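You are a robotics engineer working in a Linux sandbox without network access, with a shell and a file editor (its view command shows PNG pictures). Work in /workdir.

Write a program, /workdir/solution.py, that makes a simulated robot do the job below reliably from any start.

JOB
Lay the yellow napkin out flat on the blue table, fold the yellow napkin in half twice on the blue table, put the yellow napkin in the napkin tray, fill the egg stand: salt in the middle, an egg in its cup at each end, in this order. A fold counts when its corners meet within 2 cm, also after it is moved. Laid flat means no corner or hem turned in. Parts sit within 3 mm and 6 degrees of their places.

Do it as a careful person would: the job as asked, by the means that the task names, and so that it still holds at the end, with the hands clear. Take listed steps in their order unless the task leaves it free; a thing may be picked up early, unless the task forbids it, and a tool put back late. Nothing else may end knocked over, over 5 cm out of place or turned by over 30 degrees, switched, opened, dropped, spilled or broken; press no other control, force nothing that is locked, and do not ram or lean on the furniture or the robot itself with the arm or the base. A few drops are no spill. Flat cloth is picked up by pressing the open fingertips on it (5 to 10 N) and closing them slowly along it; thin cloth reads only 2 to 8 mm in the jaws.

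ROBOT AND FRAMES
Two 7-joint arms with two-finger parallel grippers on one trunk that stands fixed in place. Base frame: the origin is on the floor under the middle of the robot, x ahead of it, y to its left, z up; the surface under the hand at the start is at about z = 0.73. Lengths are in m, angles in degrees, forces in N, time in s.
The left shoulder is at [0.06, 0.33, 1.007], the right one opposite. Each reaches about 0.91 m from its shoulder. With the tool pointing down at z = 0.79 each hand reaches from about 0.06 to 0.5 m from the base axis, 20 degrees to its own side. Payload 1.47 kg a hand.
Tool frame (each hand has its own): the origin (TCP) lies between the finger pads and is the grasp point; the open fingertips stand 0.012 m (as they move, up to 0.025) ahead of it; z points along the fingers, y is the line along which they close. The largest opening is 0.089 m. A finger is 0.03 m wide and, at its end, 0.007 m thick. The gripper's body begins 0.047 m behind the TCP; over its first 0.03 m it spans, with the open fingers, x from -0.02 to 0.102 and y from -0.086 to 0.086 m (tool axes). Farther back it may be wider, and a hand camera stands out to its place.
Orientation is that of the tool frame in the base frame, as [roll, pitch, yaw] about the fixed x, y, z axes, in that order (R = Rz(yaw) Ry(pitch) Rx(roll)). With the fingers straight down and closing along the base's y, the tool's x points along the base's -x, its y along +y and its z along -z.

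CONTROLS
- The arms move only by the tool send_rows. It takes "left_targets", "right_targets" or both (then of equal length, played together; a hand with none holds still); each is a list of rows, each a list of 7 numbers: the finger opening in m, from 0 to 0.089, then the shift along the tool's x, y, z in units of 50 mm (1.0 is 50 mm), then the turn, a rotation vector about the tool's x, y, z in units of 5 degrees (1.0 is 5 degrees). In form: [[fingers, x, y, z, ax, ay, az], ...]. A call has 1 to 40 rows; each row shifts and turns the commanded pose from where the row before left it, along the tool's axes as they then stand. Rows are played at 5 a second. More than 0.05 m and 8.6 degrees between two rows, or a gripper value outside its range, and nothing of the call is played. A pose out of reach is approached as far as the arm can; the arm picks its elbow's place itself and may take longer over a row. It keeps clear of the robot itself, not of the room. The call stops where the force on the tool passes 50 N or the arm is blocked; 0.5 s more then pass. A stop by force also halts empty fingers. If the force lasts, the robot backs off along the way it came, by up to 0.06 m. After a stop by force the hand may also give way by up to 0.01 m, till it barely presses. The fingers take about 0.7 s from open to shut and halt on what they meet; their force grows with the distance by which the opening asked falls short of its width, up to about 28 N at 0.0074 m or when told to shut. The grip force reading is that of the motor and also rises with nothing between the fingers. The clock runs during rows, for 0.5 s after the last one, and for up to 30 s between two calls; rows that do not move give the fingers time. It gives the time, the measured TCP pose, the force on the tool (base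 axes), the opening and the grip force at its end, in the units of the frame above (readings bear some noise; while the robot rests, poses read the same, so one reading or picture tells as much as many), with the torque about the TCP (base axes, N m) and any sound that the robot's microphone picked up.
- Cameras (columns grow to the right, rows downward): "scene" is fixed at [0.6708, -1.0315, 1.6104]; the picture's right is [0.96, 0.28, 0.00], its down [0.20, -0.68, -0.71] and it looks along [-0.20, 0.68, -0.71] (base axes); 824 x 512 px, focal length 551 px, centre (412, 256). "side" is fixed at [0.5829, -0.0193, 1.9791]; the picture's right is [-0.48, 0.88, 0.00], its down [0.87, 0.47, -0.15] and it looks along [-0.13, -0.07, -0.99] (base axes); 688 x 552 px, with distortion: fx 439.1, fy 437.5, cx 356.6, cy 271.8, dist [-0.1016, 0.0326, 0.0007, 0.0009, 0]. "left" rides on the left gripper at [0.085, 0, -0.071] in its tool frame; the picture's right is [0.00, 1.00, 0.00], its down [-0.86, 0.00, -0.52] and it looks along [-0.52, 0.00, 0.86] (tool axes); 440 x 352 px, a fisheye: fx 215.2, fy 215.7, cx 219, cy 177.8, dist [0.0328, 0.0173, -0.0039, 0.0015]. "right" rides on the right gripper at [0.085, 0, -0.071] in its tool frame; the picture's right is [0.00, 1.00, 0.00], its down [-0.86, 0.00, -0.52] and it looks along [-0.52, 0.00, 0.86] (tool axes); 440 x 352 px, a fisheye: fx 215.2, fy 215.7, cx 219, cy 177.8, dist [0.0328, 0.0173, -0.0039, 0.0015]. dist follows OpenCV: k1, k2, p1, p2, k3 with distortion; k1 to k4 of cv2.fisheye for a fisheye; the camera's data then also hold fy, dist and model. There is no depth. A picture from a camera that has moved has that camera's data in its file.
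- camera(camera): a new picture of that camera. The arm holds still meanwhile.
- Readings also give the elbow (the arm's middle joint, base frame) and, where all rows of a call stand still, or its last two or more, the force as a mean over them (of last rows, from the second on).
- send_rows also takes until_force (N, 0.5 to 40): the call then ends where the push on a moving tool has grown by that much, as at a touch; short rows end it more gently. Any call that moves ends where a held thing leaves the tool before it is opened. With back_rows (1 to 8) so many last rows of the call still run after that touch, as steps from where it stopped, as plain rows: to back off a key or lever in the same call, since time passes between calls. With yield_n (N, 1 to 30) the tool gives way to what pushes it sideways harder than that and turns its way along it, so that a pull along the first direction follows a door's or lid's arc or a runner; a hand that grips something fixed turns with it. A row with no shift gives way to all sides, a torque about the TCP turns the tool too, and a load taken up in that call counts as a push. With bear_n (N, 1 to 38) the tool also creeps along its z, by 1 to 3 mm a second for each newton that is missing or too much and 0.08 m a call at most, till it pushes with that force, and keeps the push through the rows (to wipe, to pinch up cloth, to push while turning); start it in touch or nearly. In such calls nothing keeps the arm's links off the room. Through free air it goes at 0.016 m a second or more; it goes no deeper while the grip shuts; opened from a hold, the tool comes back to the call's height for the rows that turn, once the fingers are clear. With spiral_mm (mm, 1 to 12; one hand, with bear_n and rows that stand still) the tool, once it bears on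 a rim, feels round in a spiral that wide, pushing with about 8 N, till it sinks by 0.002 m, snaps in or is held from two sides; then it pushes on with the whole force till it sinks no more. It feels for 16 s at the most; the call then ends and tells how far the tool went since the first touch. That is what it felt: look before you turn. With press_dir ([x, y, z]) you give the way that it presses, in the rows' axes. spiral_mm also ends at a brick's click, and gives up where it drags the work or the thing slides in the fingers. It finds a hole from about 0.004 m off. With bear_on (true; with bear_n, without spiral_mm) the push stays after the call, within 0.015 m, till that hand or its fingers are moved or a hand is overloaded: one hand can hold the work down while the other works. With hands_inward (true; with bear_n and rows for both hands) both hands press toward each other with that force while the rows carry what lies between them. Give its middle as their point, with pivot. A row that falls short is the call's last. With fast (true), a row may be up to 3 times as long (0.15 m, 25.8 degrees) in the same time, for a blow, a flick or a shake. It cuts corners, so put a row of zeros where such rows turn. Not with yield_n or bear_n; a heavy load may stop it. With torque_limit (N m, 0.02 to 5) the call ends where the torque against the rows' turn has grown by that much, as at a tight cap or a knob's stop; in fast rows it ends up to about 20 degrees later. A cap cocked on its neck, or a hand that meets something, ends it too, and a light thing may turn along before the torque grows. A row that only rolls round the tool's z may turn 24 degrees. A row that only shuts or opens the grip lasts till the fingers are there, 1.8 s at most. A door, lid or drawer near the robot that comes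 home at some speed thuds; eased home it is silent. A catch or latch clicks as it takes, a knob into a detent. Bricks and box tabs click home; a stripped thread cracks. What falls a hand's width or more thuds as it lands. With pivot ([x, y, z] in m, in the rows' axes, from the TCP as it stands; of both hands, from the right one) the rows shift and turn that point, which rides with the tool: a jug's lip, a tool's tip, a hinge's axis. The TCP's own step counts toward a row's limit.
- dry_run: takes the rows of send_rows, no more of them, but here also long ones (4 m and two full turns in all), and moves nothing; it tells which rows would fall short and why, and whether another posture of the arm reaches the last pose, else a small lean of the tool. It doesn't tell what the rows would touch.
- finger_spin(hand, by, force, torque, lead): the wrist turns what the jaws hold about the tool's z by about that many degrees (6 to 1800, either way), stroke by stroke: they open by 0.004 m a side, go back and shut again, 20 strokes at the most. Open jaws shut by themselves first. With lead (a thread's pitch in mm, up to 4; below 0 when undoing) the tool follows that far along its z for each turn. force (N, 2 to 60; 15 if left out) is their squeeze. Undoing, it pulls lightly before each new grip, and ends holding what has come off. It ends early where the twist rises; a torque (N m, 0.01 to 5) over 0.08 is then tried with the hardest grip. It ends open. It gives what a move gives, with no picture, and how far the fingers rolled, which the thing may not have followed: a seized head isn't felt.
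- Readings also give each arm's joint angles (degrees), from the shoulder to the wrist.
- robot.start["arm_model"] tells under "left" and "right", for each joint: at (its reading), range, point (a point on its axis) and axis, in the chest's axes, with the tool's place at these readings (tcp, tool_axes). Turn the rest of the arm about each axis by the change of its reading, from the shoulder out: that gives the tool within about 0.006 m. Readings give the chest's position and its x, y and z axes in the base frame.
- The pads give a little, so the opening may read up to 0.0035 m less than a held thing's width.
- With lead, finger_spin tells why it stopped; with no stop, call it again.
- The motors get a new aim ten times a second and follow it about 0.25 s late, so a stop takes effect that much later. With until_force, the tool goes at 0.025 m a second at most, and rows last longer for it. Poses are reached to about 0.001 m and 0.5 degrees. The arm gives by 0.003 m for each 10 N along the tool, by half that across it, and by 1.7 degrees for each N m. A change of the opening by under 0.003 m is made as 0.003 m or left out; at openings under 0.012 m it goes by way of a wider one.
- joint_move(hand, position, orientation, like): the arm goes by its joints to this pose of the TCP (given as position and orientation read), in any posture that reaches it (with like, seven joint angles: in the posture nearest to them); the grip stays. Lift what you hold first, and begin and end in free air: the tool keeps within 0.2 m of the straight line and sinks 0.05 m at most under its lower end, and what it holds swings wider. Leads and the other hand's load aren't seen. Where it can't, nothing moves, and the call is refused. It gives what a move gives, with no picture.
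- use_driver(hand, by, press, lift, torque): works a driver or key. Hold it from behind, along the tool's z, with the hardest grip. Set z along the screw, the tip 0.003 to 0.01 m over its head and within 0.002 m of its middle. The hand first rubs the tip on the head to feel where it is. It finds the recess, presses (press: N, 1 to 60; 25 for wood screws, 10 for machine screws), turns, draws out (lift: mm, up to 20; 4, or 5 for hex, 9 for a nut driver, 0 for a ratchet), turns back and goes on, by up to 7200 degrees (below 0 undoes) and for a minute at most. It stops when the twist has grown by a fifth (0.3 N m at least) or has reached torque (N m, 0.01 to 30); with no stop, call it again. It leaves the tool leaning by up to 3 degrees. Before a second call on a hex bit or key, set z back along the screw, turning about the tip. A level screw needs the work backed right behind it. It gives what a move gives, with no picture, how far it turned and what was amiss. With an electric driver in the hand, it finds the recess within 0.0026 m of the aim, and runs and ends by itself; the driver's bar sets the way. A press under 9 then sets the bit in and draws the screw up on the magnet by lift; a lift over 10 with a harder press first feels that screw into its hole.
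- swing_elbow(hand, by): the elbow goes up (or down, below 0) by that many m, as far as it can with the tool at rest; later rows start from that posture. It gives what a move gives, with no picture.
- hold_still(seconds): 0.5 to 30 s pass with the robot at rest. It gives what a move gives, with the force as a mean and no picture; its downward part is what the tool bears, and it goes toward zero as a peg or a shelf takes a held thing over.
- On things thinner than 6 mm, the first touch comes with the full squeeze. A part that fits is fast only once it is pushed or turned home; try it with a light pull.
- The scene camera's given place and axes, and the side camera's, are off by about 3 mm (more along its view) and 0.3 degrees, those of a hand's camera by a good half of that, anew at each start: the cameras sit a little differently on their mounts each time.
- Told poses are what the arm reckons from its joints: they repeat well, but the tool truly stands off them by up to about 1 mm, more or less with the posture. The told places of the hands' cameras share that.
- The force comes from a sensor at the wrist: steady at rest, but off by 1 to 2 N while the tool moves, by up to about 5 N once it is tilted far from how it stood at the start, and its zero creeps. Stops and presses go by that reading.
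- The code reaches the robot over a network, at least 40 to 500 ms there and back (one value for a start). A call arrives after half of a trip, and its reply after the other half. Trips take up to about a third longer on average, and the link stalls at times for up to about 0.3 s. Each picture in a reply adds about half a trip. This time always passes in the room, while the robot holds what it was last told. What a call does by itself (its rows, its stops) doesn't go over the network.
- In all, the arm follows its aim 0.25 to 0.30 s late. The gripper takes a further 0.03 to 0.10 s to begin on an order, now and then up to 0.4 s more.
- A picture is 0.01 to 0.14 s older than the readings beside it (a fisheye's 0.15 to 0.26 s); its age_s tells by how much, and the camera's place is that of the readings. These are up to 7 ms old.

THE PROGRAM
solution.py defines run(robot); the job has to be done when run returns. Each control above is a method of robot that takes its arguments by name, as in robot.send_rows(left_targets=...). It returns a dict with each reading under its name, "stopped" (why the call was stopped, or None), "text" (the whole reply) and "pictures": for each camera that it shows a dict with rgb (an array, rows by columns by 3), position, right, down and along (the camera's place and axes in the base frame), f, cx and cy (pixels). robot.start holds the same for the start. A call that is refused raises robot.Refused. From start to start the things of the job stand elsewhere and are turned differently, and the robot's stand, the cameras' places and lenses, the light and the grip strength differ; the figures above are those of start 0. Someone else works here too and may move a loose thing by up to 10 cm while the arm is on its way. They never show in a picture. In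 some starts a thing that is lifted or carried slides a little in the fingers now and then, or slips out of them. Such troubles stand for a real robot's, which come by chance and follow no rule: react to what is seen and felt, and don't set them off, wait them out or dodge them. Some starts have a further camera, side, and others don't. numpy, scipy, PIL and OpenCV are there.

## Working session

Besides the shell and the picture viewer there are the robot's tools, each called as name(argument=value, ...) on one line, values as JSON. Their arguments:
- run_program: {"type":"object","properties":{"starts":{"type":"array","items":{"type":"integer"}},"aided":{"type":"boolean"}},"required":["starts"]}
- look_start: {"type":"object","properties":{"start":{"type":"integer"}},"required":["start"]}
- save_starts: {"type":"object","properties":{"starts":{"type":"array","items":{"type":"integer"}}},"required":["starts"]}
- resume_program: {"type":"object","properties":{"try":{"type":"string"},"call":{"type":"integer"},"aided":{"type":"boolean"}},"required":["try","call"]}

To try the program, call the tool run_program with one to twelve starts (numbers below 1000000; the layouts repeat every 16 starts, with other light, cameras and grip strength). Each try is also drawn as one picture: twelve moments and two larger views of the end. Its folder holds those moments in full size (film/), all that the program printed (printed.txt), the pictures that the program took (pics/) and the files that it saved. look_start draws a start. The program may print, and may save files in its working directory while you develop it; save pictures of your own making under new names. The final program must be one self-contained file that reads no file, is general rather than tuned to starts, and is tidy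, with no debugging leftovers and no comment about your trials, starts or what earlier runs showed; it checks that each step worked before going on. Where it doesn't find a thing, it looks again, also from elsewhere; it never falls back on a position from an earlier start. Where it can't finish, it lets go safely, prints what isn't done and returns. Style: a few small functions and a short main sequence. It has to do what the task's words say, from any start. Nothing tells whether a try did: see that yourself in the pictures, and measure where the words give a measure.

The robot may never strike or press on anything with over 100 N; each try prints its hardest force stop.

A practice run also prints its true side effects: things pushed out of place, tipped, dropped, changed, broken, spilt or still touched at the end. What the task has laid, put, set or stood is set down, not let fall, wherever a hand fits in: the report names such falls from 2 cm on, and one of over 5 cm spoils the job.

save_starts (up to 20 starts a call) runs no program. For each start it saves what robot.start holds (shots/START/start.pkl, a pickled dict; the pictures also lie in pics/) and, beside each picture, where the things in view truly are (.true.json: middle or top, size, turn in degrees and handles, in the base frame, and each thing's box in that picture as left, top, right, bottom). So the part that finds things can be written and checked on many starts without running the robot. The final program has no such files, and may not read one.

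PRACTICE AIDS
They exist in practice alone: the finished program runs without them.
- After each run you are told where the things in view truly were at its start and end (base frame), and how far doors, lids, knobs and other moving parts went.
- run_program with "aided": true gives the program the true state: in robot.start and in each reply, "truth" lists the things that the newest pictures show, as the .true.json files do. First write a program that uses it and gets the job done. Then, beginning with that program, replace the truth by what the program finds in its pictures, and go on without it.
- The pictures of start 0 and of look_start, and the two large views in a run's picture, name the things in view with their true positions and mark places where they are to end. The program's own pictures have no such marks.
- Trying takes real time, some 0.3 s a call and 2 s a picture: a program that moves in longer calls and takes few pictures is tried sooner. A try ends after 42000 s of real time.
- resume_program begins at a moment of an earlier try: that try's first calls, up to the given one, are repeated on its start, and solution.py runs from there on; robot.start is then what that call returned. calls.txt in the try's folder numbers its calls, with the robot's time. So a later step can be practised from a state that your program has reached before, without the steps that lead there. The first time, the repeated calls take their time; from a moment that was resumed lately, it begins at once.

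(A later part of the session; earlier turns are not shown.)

```bash
cd /workdir; cat src/b_arms.py; cat src/y_debug.py; ls exp dev | head -150 | tr '\n' ' '
```

```text
# ---------------------------------------------------------------- arms

def down(yaw):
    """Fingers down; at yaw 0 they close along y and the camera is on the robot's side."""
    return turn(UP, yaw) @ np.diag([-1.0, 1.0, -1.0])


def from_shoulder(hand, p):
    return np.asarray(p) - [0.06, 0.33 * SIDE[hand], 1.007]


def in_reach(hand, p, axes):
    pointing = axes[..., 2]
    v = from_shoulder(hand, p) - 0.247 * pointing
    return np.hypot((v * pointing).sum(-1), np.linalg.norm(np.cross(v, pointing), axis=-1) - 0.076) < 0.622


def reaching(hand, p, yaw):
    """Fingers down, and leaning outward no more than the reach demands."""
    v = from_shoulder(hand, p)
    choices = Rotation.from_rotvec(np.outer(np.radians(range(0, 80, 2)), unit([v[1], -v[0], 0]))).as_matrix() @ down(yaw)
    return choices[np.argmax(np.r_[in_reach(hand, p, choices)[:-1], True])]


def wrist_allows(hand, xy, yaw):
    """Whether the wrist's last joint keeps off its ends with the hand at this place and yaw."""
    return abs(SIDE[hand] * (yaw - bearing(from_shoulder(hand, at(xy, 0)))) - 180) < 173


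def pack(hand, p, axes, opening):
    """A pose as numbers to interpolate: position, lean (a rotation vector), the wrist's yaw, opening."""
    axis = np.cross(-UP, axes[:, 2])
    lean = unit(axis) * np.arctan2(np.linalg.norm(axis), -axes[2, 2])
    yaw = bearing(-(Rotation.from_rotvec(-lean).as_matrix() @ axes)[:, 0])
    return np.r_[p, lean, np.radians(SIDE[hand] * ((SIDE[hand] * yaw + 20) % 360 - 20)), opening]


def unpack(v):
    return v[:3], Rotation.from_rotvec(v[3:6]).as_matrix() @ down(np.degrees(v[6])), v[7]


def hand_points(p, axes, opening):
    """Points on the fingers, body and camera of a hand in this pose."""
    fingers = [(x, side * (opening / 2 + out), z) for x in (-0.015, 0, 0.015) for side in (-1, 1)
               for out, z in ((0.007, TIPS), (0.015, 0), (0.03, -0.025), (0.042, -0.047))]
    body = [(x, y, z) for x in (-0.035, 0, 0.035) for y in np.linspace(-0.06, 0.06, 5) for z in (-0.085, -0.115)]
    camera = [(x, y, z) for x, z in ((0.07, -0.06), (0.102, -0.047), (0.11, -0.085)) for y in (-0.025, 0, 0.025)]
    return p + np.array(fingers + body + camera) @ axes.T


class Arms:
    """Moves the hands along straight lines in the base frame and keeps the last readings."""

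    def __init__(self, robot):
        self.robot = robot
        self.state = dict(robot.start)
        self.grip = {h: min(OPEN, self.state[h + '_width']) for h in HANDS}
        self.lens_offset = {h: np.zeros(3) for h in HANDS}
        self.hue = {}

    def position(self, hand):
        return np.array(self.state[hand + '_position'], float)

    def axes(self, hand):
        return Rotation.from_euler('xyz', self.state[hand + '_orientation'], degrees=True).as_matrix()

    def width(self, hand):
        return self.state[hand + '_width']

    def picture(self, hand):
        self.state.update(self.robot.camera(camera=hand))
        pic = self.state['pictures'][hand]
        return dict(pic, position=pic['position'] + self.axes(hand) @ self.lens_offset[hand],
                    hue=self.hue.setdefault(hand, table_hue(pic)))

    def rows(self, legs, step, swing):
        now = {h: (self.position(h), self.axes(h), self.grip[h]) for h in HANDS if any(h in leg for leg in legs)}
        rows = {h: [] for h in now}
        for leg in legs:
            goal = {h: tuple(old if new is None else new for old, new in
                             itertools.zip_longest(now[h], leg.get(h, ()))) for h in now}
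            ends = {h: (pack(h, *now[h]), pack(h, *goal[h])) for h in now}
            count = max([leg.get('rows', 1)] + [int(np.ceil(max(
                np.linalg.norm((b - a)[:3]) / leg.get('step', step),
                np.degrees(np.hypot(np.linalg.norm((b - a)[3:6]) * 1.3, (b - a)[6] * 1.05)) / swing))) for a, b in ends.values()])
            for h, (a, b) in ends.items():
                for p, axes, opening in map(unpack, np.linspace(a, b, count + 1)[1:]):
                    last_p, last_axes, _ = now[h]
                    twist = Rotation.from_matrix(last_axes.T @ axes).as_rotvec(degrees=True)
                    rows[h].append(np.r_[np.clip(opening, 0, OPEN), last_axes.T @ (p - last_p) / 0.05, twist / 5].tolist())
                    now[h] = (p, axes, opening)
        return rows, {h: pose[0] for h, pose in now.items()}

    def move(self, *legs, step=0.048, **options):
        """Each leg maps hands to (position, axes, opening); None keeps a value. Returns what cut the move short."""
        rows, goals = self.rows(legs, step, 22 if options.get('fast') else 8)
        for i in range(0, len(next(iter(rows.values()))), 40):
            part = {h: r[i:i + 40] for h, r in rows.items()}
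            self.state.update(self.robot.send_rows(**{h + '_targets': r for h, r in part.items()}, **options))
            if self.state['stopped']:
                log('STOP', self.state['stopped'])
                return self.state['stopped']
            self.grip.update({h: r[-1][0] for h, r in part.items()})
        if any(np.linalg.norm(self.position(h) - goal) > 0.015 for h, goal in goals.items()):
            log('SHORT', {h: np.round(self.position(h) - goal, 3).tolist() for h, goal in goals.items()}, repr([l for l in self.state['text'].split('\n') if 'short' in l]))
            return 'out of reach'

    def travel(self, *legs):
        """A quick move through free air that comes to rest after each leg."""
        return self.move(*(part for leg in legs for part in (leg, {})), {}, step=0.09, fast=True)

    def can(self, *legs, step=0.09):
        rows, _ = self.rows(legs, step, 22)
        text = self.robot.dry_run(**{h + '_targets': r[:40] for h, r in rows.items()})['text']
        if 'fall short' in text:
            log('CANNOT', text)
        return 'fall short' not in text

    def swing_elbow(self, hand, by):
        with contextlib.suppress(self.robot.Refused):
            self.state.update(self.robot.swing_elbow(hand=hand, by=by))

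    def settle(self, poses):
        """Takes empty hands to these poses high over the table, by the joints if an arm has wound itself up."""
        self.travel(poses)
        for hand in [*poses] * 2:
            p, axes, _ = poses[hand]
            inward = -SIDE[hand] * bearing(from_shoulder(hand, p))
            like = [inward, 0, 0, 110, 0, 70, inward - 180 + SIDE[hand] * np.degrees(pack(hand, p, axes, 0)[6])]
            strain = np.abs(np.subtract(self.state[hand + '_joint angles'], like))[[0, 2, 3, 6]].max()
            if strain > 85 or np.linalg.norm(self.position(hand) - p) > 0.015:
                log('WOUND', hand, np.round(self.state[hand + '_joint angles']), np.round(like), self.position(hand) - p)
                with contextlib.suppress(self.robot.Refused):
                    angles = Rotation.from_matrix(axes).as_euler('xyz', degrees=True)
                    self.state.update(self.robot.joint_move(hand=hand, position=list(p), orientation=list(angles), like=like))
                    log('UNWOUND', hand, np.round(self.state[hand + '_joint angles']))

# ---- debugging
ARMS = []
NOTES = [0]
RNG = []
LAST = []
LAST_TEXT = []


def log(*items):
    def short(v):
        if isinstance(v, (float, np.floating)):
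            return f'{v:.3f}'
        if isinstance(v, np.ndarray):
            return str(np.round(v, 4).tolist())
        if isinstance(v, dict) and 'own_corners' in v:
            return f"own={v['own_corners']} top={v['top_z']} open={v['lies_open']}"
        return v.split('; the commanded')[0][:200] if isinstance(v, str) else str(v)
    with open('log.txt', 'a') as f:
        f.write(f"{ARMS[0].state['time']:6.1f} " + ' '.join(short(v) for v in items) + '\n')


def napkin(arms, fresh=False):
    if fresh:
        arms.state.update(arms.robot.camera(camera='scene'))
    t = arms.state.get('truth') or []
    found = [o for o in (t['things'] if isinstance(t, dict) else t) if o['name'] == 'yellow napkin']
    return found[0] if found else None


SCENES = [(.67, -1.03), (.76, -1.04), (.48, .76), (.62, .54), (.76, .59), (.15, -.87), (.75, -.92), (.71, .47), (.5, 1.14), (.01, .42), (.7, .74), (.63, 1.24), (.72, -.97), (.72, -.93), (.61, .96), (.76, .96)]


def layout():
    return int(np.linalg.norm(np.array(SCENES) - ARMS[0].robot.start['pictures']['scene']['position'][:2], axis=1).argmin())


def note_close(arms, view, edges):
    NOTES[0] += 1
    im = np.ascontiguousarray(cv2.remap(view.pic['rgb'], view.uv, None, cv2.INTER_CUBIC)[..., ::-1])
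    marked = im.copy()
    marked[edges] = (255, 0, 0)
    c = truth(arms, 'close')
    for q in [] if c is None else c:
        q = (view.lens + (q - view.lens) * (view.z - view.lens[2]) / (q[2] - view.lens[2]))[:2]
        cv2.circle(marked, tuple(int(round(x)) for x in (q - view.origin)[::-1] / view.cell), 2, (0, 255, 0), -1)
    im = cv2.resize(np.hstack([im[::-1, ::-1], marked[::-1, ::-1]]), None, fx=1.5, fy=1.5, interpolation=cv2.INTER_CUBIC)
    cv2.putText(im, '' if c is None else str(round(1000 * spatial.distance.pdist(c).max())), (5, 320), 0, 1, (0, 0, 0), 2)
    cv2.imwrite(f'close_{NOTES[0]:02d}.png', im)


def posture(arms, tag):
    log('POSTURE', tag, *(np.round(arms.state[h + '_joint angles']).astype(int) for h in HANDS), *(np.round(arms.state[h + '_elbow'], 2) for h in HANDS))


def truth(arms, tag):
    n = napkin(arms, True)
    if n:
        c = np.array(n['own_corners'])
        log('TRUTH', tag, 'apart', round(1000 * spatial.distance.pdist(c).max()), n)
        return c


def in_tray(arms, yaw, seen=None):
    n = napkin(arms, True)
    t = arms.state.get('truth') or []
    t = [o for o in (t['things'] if isinstance(t, dict) else t) if o['name'] in ('tray', 'napkin tray')]
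    if n and t:
        c, xy, a = np.array(n['own_corners']), np.array(t[0].get('centre', t[0].get('top')))[:2], t[0].get('turn', t[0].get('yaw', 0))
        d = yaw + 45 - (yaw - a) % 90
        q = np.c_[(c[:, :2] - xy) @ heading(d + np.array([-45, 45])) + 0.1165, c[:, 2] - 0.736]
        log('WALLS', round(1000 * spatial.distance.pdist(c).max()), np.round(q * 1000).astype(int).tolist(), 'top', n['top_z'], 'tray', xy, a, None if seen is None else (seen.xy - xy) * 1000)


def shot(arms, hand, tag):
    NOTES[0] += 1
    im = cv2.resize(arms.picture(hand)['rgb'][20:290, 70:370, ::-1], None, fx=2, fy=2, interpolation=cv2.INTER_CUBIC)
    cv2.imwrite(f'shot_{NOTES[0]:02d}_{tag}.png', im)


def mark(o, bar):
    name, im, px = LAST
    for g in bar.grips:
        cv2.arrowedLine(im, px(g.start - g.site.inward * g.opening / 2), px(g.start + g.site.inward * g.opening / 2), (0, 0, 255) if g.hand == 'right' else (255, 0, 0), 3, tipLength=.3)
    cv2.imwrite(name, im)


def peek(arms, hands, tag):
    NOTES[0] += 1
    crops = [arms.picture(h)['rgb'][140:290, 145:295, ::-1] for h in hands]
    im = cv2.resize(np.hstack(crops + [np.zeros_like(crops[0])] * (2 - len(crops))), None, fx=2, fy=2, interpolation=cv2.INTER_CUBIC)
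    cv2.putText(im, f"{arms.state['time']:.0f} {tag} {[round(arms.width(h) * 1000, 1) for h in hands]}", (5, 290), 0, .8, (0, 255, 0), 2)
    cv2.imwrite(f'peek_{NOTES[0]:02d}_{tag}.png', im)


def note(arms, o):
    pic = o.view.pic
    view = Overhead(pic, o.view.xy.mean((0, 1)), 0.26)
    im = np.ascontiguousarray(cv2.remap(pic['rgb'], view.uv, None, cv2.INTER_CUBIC)[::-1, ::-1, ::-1])
    px = lambda p: tuple(int(round(x)) for x in (np.array(im.shape[1::-1]) - 1 - (np.asarray(p[:2]) - view.origin)[::-1] / view.cell))
    for i in o.tips:
        if o.corner(i) > 0:
            cv2.putText(im, f'{o.corner(i):.1f}', px(o.rim[i]), 0, .7, (255, 255, 255), 2)
    n = napkin(arms, True)
    for p in n['own_corners'] if n else []:
        cv2.drawMarker(im, px(p), (0, 255, 0), 0, 12, 2)
    cv2.putText(im, f"t={arms.state['time']:.0f} a={o.spread:.2f}", (5, 510), 0, 1, (0, 0, 0), 2)
    NOTES[0] += 1
    cv2.imwrite(f'nap_{NOTES[0]:02d}.png', im)
    LAST[:] = f'nap_{NOTES[0]:02d}.png', im, px
    log('view', NOTES[0], o.spread, np.round(o.sides, 3), np.round(o.blunt * 1000), n)
    log('quad', o.corners)
    log('joints', *(np.round(arms.state[h + '_joint angles']).astype(int) for h in HANDS))


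def note_things(arms, view, found, merit):
    pic = [p for p in arms.state['pictures'].values()][-1]
    im = np.ascontiguousarray(cv2.remap(pic['rgb'], view.uv, None, cv2.INTER_CUBIC)[..., ::-1])
    names = {'cup': 'egg cup', 'egg': 'boiled egg', 'salt': 'salt shaker', 'holder': 'pulp egg holder', 'stand': 'egg stand', 'tray': 'tray'}
    NOTES[0] += 1
    for t in found:
        cv2.polylines(im, [np.round((view.silhouette(t.body()) - view.origin) / view.cell * 8).astype(np.int32)[:, ::-1]], True, (0, 0, 255), 1, cv2.LINE_AA, 3)
        T = arms.state.get('truth') or []
        T = [o.get('centre', o.get('top')) for o in (T['things'] if isinstance(T, dict) else T) if o['name'] == names[t.kind]]
        error = min((t.xy - c[:2] for c in T), key=np.linalg.norm) * 1000 if T else None
        log('seen', NOTES[0], t.kind, t.xy, t.foot, 'lying' if t.lying else '', round(t.yaw), merit, 'err', None if error is None else np.round(error, 1))
    cv2.imwrite(f'thing_{NOTES[0]:02d}.png', im[::-1, ::-1])


def seated(arms):
    T = arms.state.get('truth') or []
    T = T['things'] if isinstance(T, dict) else T
    stand = [o['centre'] for o in T if o['name'] == 'egg stand']
    if not stand:
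        return 'no stand in truth'
    rel = lambda o: np.round((np.array(o['centre']) - stand[0]) * 1000).astype(int).tolist()[:2]
    return ' '.join(f"{o['name'].split()[-1]}{rel(o)}z{o['foot_top_z'][0]}t{o['tilt']}".replace(' ', '') for o in T
                    if o['name'] in ('egg cup', 'boiled egg', 'salt shaker') and abs(rel(o)[0]) < 40)
```

```bash
cd /workdir; cat dev/raised_fit.py; echo ------; cat dev/raised_data.py; echo -----; sed -n 1,150p src/e_place.py
```

```text
import sys,pickle,numpy as np,cv2; sys.path[:0]=['.','dev']
import solution as S
from scipy import stats,ndimage
R=pickle.load(open('v/raised.pkl','rb'))
def tip(pic,xy,way,inward,half=.05):
    view=S.Overhead(pic,xy,.11); steps=np.arange(-0.05,half,0.001)
    cloth=view.sample(S.napkin_mask(view).astype(np.float32),xy+steps[:,None,None]*way+steps[:,None]*inward)>.5
    w=cloth*np.exp(-np.add.outer(steps,steps)/S.TIP_DEPTH)
    return (np.array([w.sum(1),w.sum(0)])@steps/w.sum()-S.TIP_DEPTH)*1000
def edges(pic,xy,way,inward):
    """position of the two hems near the corner, by the colour's half level"""
    view=S.Overhead(pic,xy,.11,cell=.0005); s=np.arange(-.05,.09,.0005)
    m=S.napkin_mask(S.Overhead(pic,xy,.11)); v1=S.Overhead(pic,xy,.11)
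    cloth=v1.sample(m.astype(np.float32),xy+s[:,None,None]*way+s[:,None]*inward)>.5
    side=s[cloth.argmax(1)]; near=s[cloth.argmax(0)]
    return s,np.where(cloth.any(1),side,np.nan),np.where(cloth.any(0),near,np.nan),cloth
out=[]
for r in R:
    u=S.unit(r['seen'][0]-r['seen'][1]); way=-S.normal(u)
    for k,(h,o) in enumerate((('left','right'),('right','left'))):
        xy=r['seen'][k]; j=np.linalg.norm(r['truth'][:,:2]-xy,axis=1).argmin(); z=(r['truth'][j,2]-.731)*1000; inward=u*(2*k-1)
        a,b,c=(tip(r[x],xy,way,inward) for x in (h,o,'top'))
        s,side,near,cloth=edges(r[h],xy,way,inward)
        far=(s>.035)&(s<.085)
        ls,ln=(np.polyfit(s[far&~np.isnan(e)],e[far&~np.isnan(e)],1) for e in (side,near))
        ideal=(s[None,:]>np.polyval(ls,s)[:,None])&(s[:,None]>np.polyval(ln,s)[None,:])
        box=(s[:,None]<.035)&(s[None,:]<.035)
        miss=(ideal&~cloth&box).sum()/4; extra=(~ideal&cloth&box).sum()/4
        blunt=(a[0]+a[1]-1000*(ls[1]+ln[1]))/2**.5
        s2,side2,_,_=edges(r[o],xy,way,inward); w=(s>.008)&(s<.022); par=np.nanmean(side[w]-side2[w])*1000
        out.append((h[0],z,r['d'],r['n'],a[1]-b[1],par,(a-c)@(.43,.9),miss,extra,blunt))
for o in sorted(out,key=lambda o:(o[0],-o[1])):
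    if o[0]=='r': print(o[0],'z%3.0f'%o[1],o[2].ljust(7),o[3],'cross%5.1f hem%5.1f top%5.1f miss%4.0f extra%4.0f blunt%5.1f'%o[4:])
for side in 'lr':
    A=np.array([(o[1],)+o[4:] for o in out if o[0]==side]); up=A[:,0]>=3
    print(side,up.sum(),[round(stats.mannwhitneyu(A[up,i],A[~up,i],nan_policy='omit')[0]/up.sum()/(~up).sum(),2) for i in range(1,7)])
------
"""pre-pinch pictures of fold 1 with the true corners"""
import sys,re,ast,glob,json,numpy as np,pickle,cv2
sys.path.insert(0,'dev'); from util import load
def own(l): return np.array(ast.literal_eval(re.search(r'own=(\[\[.*?\]\])',l).group(1)))
def nums(l): return [float(x) for x in re.findall(r'-?\d+\.\d+(?:e-?\d+)?',l)][1:]
rows=[]
for d in sorted(sum([glob.glob('runs/%s_start*'%a) for a in sys.argv[1:]],[])):
    L=open(d+'/log.txt').read().split('\n')
    pics=sorted((int(f.split('/')[-1].split('_')[0]),f.split('_')[-1][:-4],f) for f in glob.glob(d+'/pics/*.png'))
    pos=[np.array(json.load(open(f[:-4]+'.json'))['position']) for _,_,f in pics]
    start=0
    for n,f in enumerate([i for i,l in enumerate(L) if 'FOLD out' in l and 'lane' in l]):
        c0=max(i for i in range(f) if ' corners ' in L[i])
        if 'TRUTH before' not in L[f+1] or 'None' in L[c0]: continue
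        ex=np.array(nums(L[c0])[4:8]).reshape(2,2)
        k=[i for i in range(start,len(pics)-2) if [p[1] for p in pics[i:i+3]]==['left','right','scene'] and all(abs(pos[i+j][2]-.947)<.02 and np.linalg.norm(pos[i+j][:2]-ex[j]-(.013,.065*(1-2*j)))<.03 for j in (0,1))]
        if not k: print('none',d,n); continue
        k=k[0]; start=k+2
        top=max(i for i in range(k) if pics[i][1]=='right' and pos[i][2]>1.1)
        rows.append(dict(d=d[5:8]+'/'+d.split('start')[1],n=n,truth=own(L[f+1]),seen=np.array(nums(L[c0])[:4]).reshape(2,2),quad=np.array(nums(L[max(i for i in range(f) if ' quad ' in L[i])])).reshape(4,2),left=load(pics[k][2]),right=load(pics[k+1][2]),top=load(pics[top][2])))
print(len(rows)); pickle.dump(rows,open('v/raised.pkl','wb'))
-----


# ---------------------------------------------------------------- the table and what stands on it

SMALL = ['stand', 'holder', 'egg', 'egg', 'cup', 'cup', 'salt']
CLEAR = 0.865                                             # TCP height that passes over everything


def eye(xy, height, yaw):
    """The pose from which a hand's camera sees a place clear of its own fingers."""
    return at(xy + heading(yaw) * (0.085 - 0.27 * height), TABLE + height - 0.071), down(yaw), OPEN


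class Table:
    """The table's front and left edges, and the rigid things on it."""

    def __init__(self, arms):
        arms.settle({h: (np.array([0.33, 0.27 * SIDE[h], 1.08]), down(0), OPEN) for h in HANDS})
        self.front, self.left = table_edges(arms.picture('left'))
        self.things = []
        self.survey(arms, {'left': SMALL, 'right': ['tray']})

    def spot(self, from_front, from_left):
        return np.array([self.front + from_front, self.left - from_left])

    def all(self, kind):
        return [t for t in self.things if t.kind == kind]

    def one(self, kind):
        return self.all(kind)[0]

    def on_top(self, xy):
        return (xy[..., 0] > self.front - 0.005) & (xy[..., 0] < self.front + 0.55) & (np.abs(self.left - 0.51 - xy[..., 1]) < 0.5)

    def survey(self, arms, wanted):
        """Finds the kinds wanted of each hand's camera, from further places if need be."""
        middles = {'left': self.spot(0.18, 0.23), 'right': self.spot(0.23, 0.76)}
        for shift, yaw in (((0, 0), 0), ((0.02, 0), 90), ((-0.04, 0.08), 45), ((0.04, 0.14), 135)):
            arms.travel({h: eye(middles[h] + np.multiply(shift, (1, -SIDE[h])), 0.4, yaw * SIDE[h]) for h in wanted})
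            for hand, kinds in wanted.items():
                view = Overhead(arms.picture(hand), middles[hand], 0.34)
                self.things = [t for t in self.things if t.kind not in kinds]
                self.things += find(view, kinds, self.on_top(view.xy), self.things)
            wanted = {h: kinds for h, kinds in wanted.items() if any(len(self.all(k)) < kinds.count(k) for k in kinds)}
            if not wanted:
                return
        raise Failed('not everything was found on the table')

    def room(self, xy, skip=None):
        """Free table around these places."""
        return np.min([t.gap(xy) for t in self.things if t is not skip], 0)

    def leeway(self, points, skip=()):
        """How near these points in space come to the things, or to the cabinet at the table's left end."""
        beside = lambda t: np.abs(t.gap(points[:, :2]) + 0.003) - 0.003 if t.kind == 'tray' else t.gap(points[:, :2])
        gaps = [np.maximum(beside(t), points[:, 2] - t.top()) for t in self.things if t not in skip]
        return np.min([*gaps, np.maximum(self.left - points[:, 1], points[:, 2] - 0.9)])

    def floor(self, xy, margin, skip=()):
        """The height of what lies under these places, or within the margin of them."""
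        return np.max([np.where(t.gap(xy) < margin, t.top(), TABLE) for t in self.things if t not in skip], 0)


class Patch:
    """A square of table for the napkin, with its own axes: away from the robot, and to the left."""

    def __init__(self, centre, yaw):
        self.centre, self.yaw = np.asarray(centre), yaw
        self.away, self.left = heading(yaw), heading(yaw + 90)
        self.corners = box(centre, (CLOTH, CLOTH), yaw)

    def point(self, away, left):
        return self.centre + away * self.away + left * self.left


def choose_patch(table):
    """The best place for the open napkin between the things that have to stay."""
    centres = table.spot(0, 0) + np.mgrid[0.175:0.28:0.01, -0.58:-0.36:0.005].reshape(2, -1).T
    fixed = np.concatenate([resample(box(t.xy, BLOCKS[t.kind], t.yaw), 40) for t in table.things if t.kind in BLOCKS])
    loose = np.array([t.xy for t in table.things if t.kind not in BLOCKS])
    choices = []
    for yaw in range(-16, 17, 4):
        outside = lambda points: np.abs((points - centres[:, None]) @ np.c_[heading(yaw), heading(yaw + 90)]).max(-1) - CLOTH / 2
        depth = box((0, 0), (CLOTH, CLOTH), yaw)[:, 0].max()
        room, edge = outside(fixed).min(1), centres[:, 0] - depth - table.front
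        merit = (np.minimum(room, 0.02) + 0.2 * np.minimum(room, 0.05) + np.minimum(edge, 0.02) - 0.0002 * abs(yaw)
                 - 0.002 * (outside(loose) < 0.06).sum(1) - 0.15 * np.maximum(0, centres[:, 0] + depth - 0.68))
        choices.append((merit.max(), Patch(centres[merit.argmax()], yaw)))
    return best(choices)[1]


# ---------------------------------------------------------------- moving cups, eggs and salt

DEPTH = {'cup': 0.009, 'egg': 0.018, 'salt': 0.017}       # of a thing's waist ahead of the TCP
SQUEEZE = 0.006
RIMS = {'salt': (TABLE + 0.02, 0.0165), 'cup': (TABLE + 0.02, 0.019), 'egg': (TABLE + 0.0575, 0.025)}     # of what takes each
PROBES = np.array([(0, 0, 0), (1.6, 0, 0), (-1.6, 0, 0), (0, 1.4, 0), (0, -1.4, 0), (3.2, 0, 0), (-3.2, 0, 0)]) / 1000


def rise(arms):
    return {'left': (at(arms.position('left'), max(CLEAR, arms.position('left')[2])),)}


def look_down(arms, xy, yaw=180, height=CLEAR):
    """A picture from the left camera, right above this place."""
    p = at(xy + 0.085 * heading(yaw), height)
    arms.travel(rise(arms), {'left': (p, reaching('left', p, yaw), 0.02)}, {})
    return arms.picture('left')


def find_rim(arms, table, kind, index, yaw=180):
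    """The middle of the hole or cup in the stand that is to take this kind; looks for the stand anew if it is not there."""
    for attempt in range(3):
        stand = table.one('stand')
        hole = holes(stand)[index]
        merit, centre = fit_circle(look_down(arms, hole, yaw), hole, *RIMS[kind])
        log('rim', kind, index, merit, (centre - hole) * 1000)
        if merit > 0.68:
            stand.xy += centre - hole
            return centre
        table.survey(arms, {'left': SMALL})
    raise Failed(f'the place for the {kind} in the egg stand is not to be seen')


def calibrate(arms, table):
    """Finds how the left camera sits on its mount: its error turns with the hand, the stand does not."""
    first, second = (find_rim(arms, table, 'salt', 0, yaw) for yaw in (90, 270))
    if np.linalg.norm(second - first) < 0.014:
        arms.lens_offset['left'] += down(90).T @ at(second - first, 0) / 2
    log('lens', arms.lens_offset['left'] * 1000)


def locate(arms, table, thing):
    """Fits a thing closely from right above it, following it if it has moved; False if it is not seen."""
    others, loose = [t for t in table.things if t is not thing], [t for t in table.things if t.kind in RADIUS]
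    for attempt in range(4):
        aim, pic = thing.xy, look_down(arms, thing.xy)
        view = Overhead(pic, aim, 0.2, thing.waist()[2])
        guesses = [thing] + find(view, [thing.kind], table.on_top(view.xy) & (np.linalg.norm(view.xy - aim, axis=-1) < 0.15), others)
        merit, found = best(fit_from_above(pic, guess, table.floor(guess.xy, 0, loose)) for guess in guesses)
        note_things(arms, view, [found], merit)
        vars(thing).update(vars(found))
        if np.linalg.norm(thing.xy - aim) < 0.009:
            return merit > 0.5
    return False


def still_there(arms, thing):
    view = Overhead(arms.picture('left'), thing.xy, 0.09, thing.waist()[2])
    contrast, seen = refine(view, likeness(view, thing.kind), thing)
```

```bash
cd /workdir; sed -n 150,364p src/e_place.py
```

```text
    contrast, seen = refine(view, likeness(view, thing.kind), thing)
    log('still', contrast, (seen.xy - thing.xy) * 1000)
    return contrast > 0.15 and np.linalg.norm(seen.xy - thing.xy) < 0.008


def grasp_pose(thing, yaw, lean=0):
    """The left hand's pose for a thing, leaning over its top by so much if it lies."""
    axes = reaching('left', thing.waist() + UP * 0.02, yaw) @ turn((0, 1, 0), -lean)
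    return thing.waist() + axes @ (0.006 * (lean > 0 and thing.kind == 'egg'), 0, -DEPTH[thing.kind]), axes


def grasp_yaw(table, thing, skip=None):
    """The yaw at which the left hand has the most room at a thing."""
    beneath = [t for t in table.things if t is skip or t.gap(thing.xy) < 0]

    def merit(yaw):
        p, axes = grasp_pose(thing, yaw)
        return min(0.02, table.leeway(hand_points(p, axes, 2 * RADIUS[thing.kind] + 0.022), beneath)) - 0.05 * abs(axes[2, 1]) - 2e-5 * abs(yaw - 135)
    return max([yaw for yaw in thing.yaw % 180 + np.array([0, 180]) if yaw < 325] if thing.lying else range(30, 271, 15), key=merit)


class Hold:
    """A thing in the left hand, and the hand's pose in that thing's own axes."""

    def __init__(self, arms, thing):
        hand = arms.axes('left')
        offset = hand.T @ (arms.position('left') - thing.waist()) * (1, 0, 1)
        self.arms, self.thing, self.axes = arms, thing, thing.axes().T @ hand
        self.offset, self.body = self.axes @ offset, (thing.body() - thing.waist()) @ hand - offset

    def pose(self, goal):
        return goal.waist() + goal.axes() @ self.offset, goal.axes() @ self.axes

    def firm(self):
        return abs(self.arms.width('left') - 2 * RADIUS[self.thing.kind]) < SQUEEZE - 0.0017


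def release(arms, thing):
    """Lets a thing slide out of the fingers before they open wide and rise."""
    arms.move({'left': (None, None, arms.width('left') + 0.003), 'rows': 2}, {'rows': 4},
              {'left': (None, None, 2 * RADIUS[thing.kind] + 0.015)}, {'rows': 2},
              {'left': (arms.position('left') + UP * 0.03,), 'step': 0.015}, rise(arms))


def hover(arms, thing, p, axes):
    arms.move({'left': (at(p, CLEAR), axes)},
              {'left': (at(p, max(0.82, thing.top() + 0.035)), None, 2 * RADIUS[thing.kind] + 0.022)}, {'rows': 2})


def grasp(arms, thing, p, axes):
    """Comes down round a thing and takes it; None if the fingers meet something on the way or do not hold it."""
    arms.move({'left': (p, axes)}, {'rows': 1}, step=0.005, until_force=6)
    if arms.position('left')[2] < p[2] + (0.02 if thing.lying else 0.005):
        arms.move({'left': (None, None, 2 * RADIUS[thing.kind] - SQUEEZE)})
        hold = Hold(arms, thing)
        log('picked', thing.kind, arms.width('left'), arms.state['left_grasp_force'], arms.position('left') - p)
        if hold.firm():
            return hold
    release(arms, thing)


def pick(arms, table, thing, lean=0):
    """Looks closely and takes a thing; None if that fails."""
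    for attempt in range(3):
        if not locate(arms, table, thing):
            return None
        yaw = (thing.yaw + 180) % 360 if lean and thing.lying else grasp_yaw(table, thing)
        pose = grasp_pose(thing, yaw, lean * thing.lying)
        hover(arms, thing, *pose)
        if still_there(arms, thing):
            thing.yaw = thing.yaw if thing.lying else yaw
            return grasp(arms, thing, *pose)


def carry(arms, table, hold, goal):
    """Takes what is held to just above the goal, no higher than the things on the way demand."""
    start, end = (pack('left', *pose, arms.grip['left']) for pose in ((arms.position('left'), arms.axes('left')), hold.pose(goal)))
    poses = [unpack(v) for v in np.linspace(start, end, 6 + int(np.linalg.norm((end - start)[:3]) / 0.02))]
    bodies = [np.r_[p + hold.body @ axes.T, hand_points(p, axes, opening)] for p, axes, opening in poses]
    lifts = [(table.floor(body[:, :2], 0.012, [hold.thing]) + 0.017 - body[:, 2]).max() for body in bodies]
    lifts = ndimage.maximum_filter1d(np.maximum(lifts, 0.008), 3)
    arms.move(*({'left': (p + UP * lift, axes)} for (p, axes, _), lift in zip(poses, lifts)), step=0.025)


def lower(arms, hold, goal, shift):
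    """Lowers what is held till it touches; gives how high above the goal that was."""
    p, axes = hold.pose(goal)
    p = p + axes @ shift
    arms.move({'left': (at(p, arms.position('left')[2] + 0.003 * shift.any()), axes)}, {'rows': 1})
    arms.move({'left': (p - UP * 0.012,)}, step=0.0025, until_force=3)
    log('lower', goal.kind, shift * 1000, (arms.position('left') - p) * 1000, arms.width('left'))
    return arms.position('left')[2] - p[2]


def put(arms, table, hold, goal):
    """Sets down what is held. If it does not go into its hole, after some feeling about, it is set aside instead."""
    snug = goal.foot > TABLE and goal.kind != 'egg'
    slack, high = 0.005 if snug else 0.018, np.inf
    carry(arms, table, hold, goal)
    for shift in PROBES if snug else PROBES[:1]:
        if hold.firm() and high > slack:
            high = lower(arms, hold, goal, shift)
    held = hold.firm()
    if held and goal.foot > TABLE and not -0.006 < high < slack:
        put(arms, table, hold, spare_place(table, hold.thing))
        return False
    if held:
        vars(hold.thing).update(vars(goal))
    release(arms, goal)
    return held


def free_spot(table, merit):
    """The place on the table that the left hand reaches with the most merit."""
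    grid = np.mgrid[table.front + 0.04:0.68:0.01, table.left - 0.55:table.left - 0.06:0.01].reshape(2, -1).T
    return grid[np.argmax(merit(grid) + in_reach('left', np.c_[grid, np.full(len(grid), 0.78)], down(0)))]


def spare_place(table, thing, patch=None):
    """Somewhere to leave a thing as it is: a standing egg in its holder, the rest on free table outside the patch."""
    if thing.kind == 'egg' and not thing.lying:
        hole = max(holes(table.one('holder')), key=lambda xy: min(t.gap(xy) for t in table.all('egg') if t is not thing))
        place = Thing('egg', hole, foot=SEATS['holder', 'egg'])
    else:
        def merit(xy):
            room = np.minimum(table.room(xy, thing), gap(patch.corners, xy) - 0.03 if patch else 1)
            return np.minimum(room, 0.06) - 0.01 * np.linalg.norm(xy - thing.xy, axis=1)
        place = Thing(thing.kind, free_spot(table, merit), thing.yaw, lying=thing.lying)
    if not place.lying:
        place.yaw = grasp_yaw(table, place, thing)
    return place


def clear_patch(arms, table, patch):
    """Sets aside what stands in the napkin's way."""
    for attempt in range(10):
        thing = next((t for t in table.things if t.kind in RADIUS and t.foot == TABLE and gap(patch.corners, t.xy) < 0.06), None)
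        if thing is None:
            return
        hold = pick(arms, table, thing)
        if hold:
            put(arms, table, hold, spare_place(table, thing, patch))
        table.survey(arms, {'left': SMALL})
    raise Failed('the table is not clear for the napkin')


def bench(table, thing):
    """A place with room for the hand to lean both ways over a thing that lies with its top away from the robot."""
    def merit(xy):
        room = np.min([table.room(xy + (x, y), thing) for x in np.linspace(-0.1, 0.1, 5) for y in (-0.04, 0, 0.04)], 0)
        reached = in_reach('left', np.c_[xy + (0.01, 0), np.full(len(xy), 0.77)], down(180) @ turn((0, 1, 0), -30))
        room = np.minimum(room, xy[:, 0] - table.front - 0.04)
        return np.minimum(room, 0.04) - 0.02 * np.linalg.norm(xy - thing.xy, axis=1) + reached * (xy[:, 1] < table.left - 0.11)
    return free_spot(table, merit)


def take_upright(arms, table, thing):
    """Takes a thing so that it can be set upright. One that lies is laid on free table and taken with a leaning hand."""
    hold = pick(arms, table, thing)
    if hold and thing.lying:
        hold = put(arms, table, hold, Thing(thing.kind, bench(table, thing), lying=True)) and pick(arms, table, thing, lean=30)
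        if hold and thing.kind != 'egg':
            hold = put(arms, table, hold, Thing(thing.kind, thing.xy)) and pick(arms, table, thing)
    return hold


def sits(arms, kind, rim):
    """Whether a thing of this kind shows at this place in the stand, and whether it sits squarely there."""
    pic, z = look_down(arms, rim), SEATS['stand', kind] + WIDEST[kind]
    view = Overhead(pic, rim, 0.04, z)
    merit, centre = fit_circle(pic, rim, z, RADIUS[kind])
    there = view.sample(likeness(view, kind), rim + 0.7 * RADIUS[kind] * CIRCLE).mean() > 0.35
    log('sits', kind, there, merit, (centre - rim) * 1000, seated(arms))
    return there, there and merit > 0.8 and np.linalg.norm(centre - rim) < 0.003


def lift_out(arms, table, egg):
    """Takes a leaning egg from its cup, with the fingertips above the rim, and leaves it on free table."""
    p, axes = grasp_pose(egg, egg.yaw)
    hover(arms, egg, p, axes)
    hold = grasp(arms, egg, p + UP * 0.0075, axes)
    if not hold:
        raise Failed('an egg leans in its cup')
    put(arms, table, hold, Thing('egg', bench(table, egg), egg.yaw))


def seat(arms, table, kind, index):
    """Brings a thing of this kind to its place in the stand and looks at whether it sits there."""
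    rim, stand = find_rim(arms, table, kind, index), table.one('stand')
    choose = max if index == 2 else min
    thing = choose(table.all(kind), key=lambda t: np.linalg.norm(t.xy - holes(stand)[1]))
    hold = take_upright(arms, table, thing)
    if not hold:
        return False
    put(arms, table, hold, Thing(kind, rim, stand.yaw % 180 - 90 * thing.lying, SEATS['stand', kind]))
    there, square = sits(arms, kind, rim)
    if there:
        vars(thing).update(vars(Thing(kind, rim, stand.yaw % 180 + 90, SEATS['stand', kind])))
    if there and not square and kind == 'egg':
        lift_out(arms, table, thing)
    return square


def fill_stand(arms, table):
    arms.travel({'right': aside('right', (0, table.left - 0.4))})
    table.survey(arms, {'left': SMALL})
    for kind, index in (('salt', 0), ('cup', 1), ('cup', 2), ('egg', 1), ('egg', 2)):
        for attempt in range(5):
            done = seat(arms, table, kind, index)
            log('SEAT', kind, index, done, seated(arms))
            if done:
                break
            table.survey(arms, {'left': ['stand'] + [kind] * SMALL.count(kind)})
        else:
            raise Failed(f'the {kind} is not in its place in the egg stand')
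```

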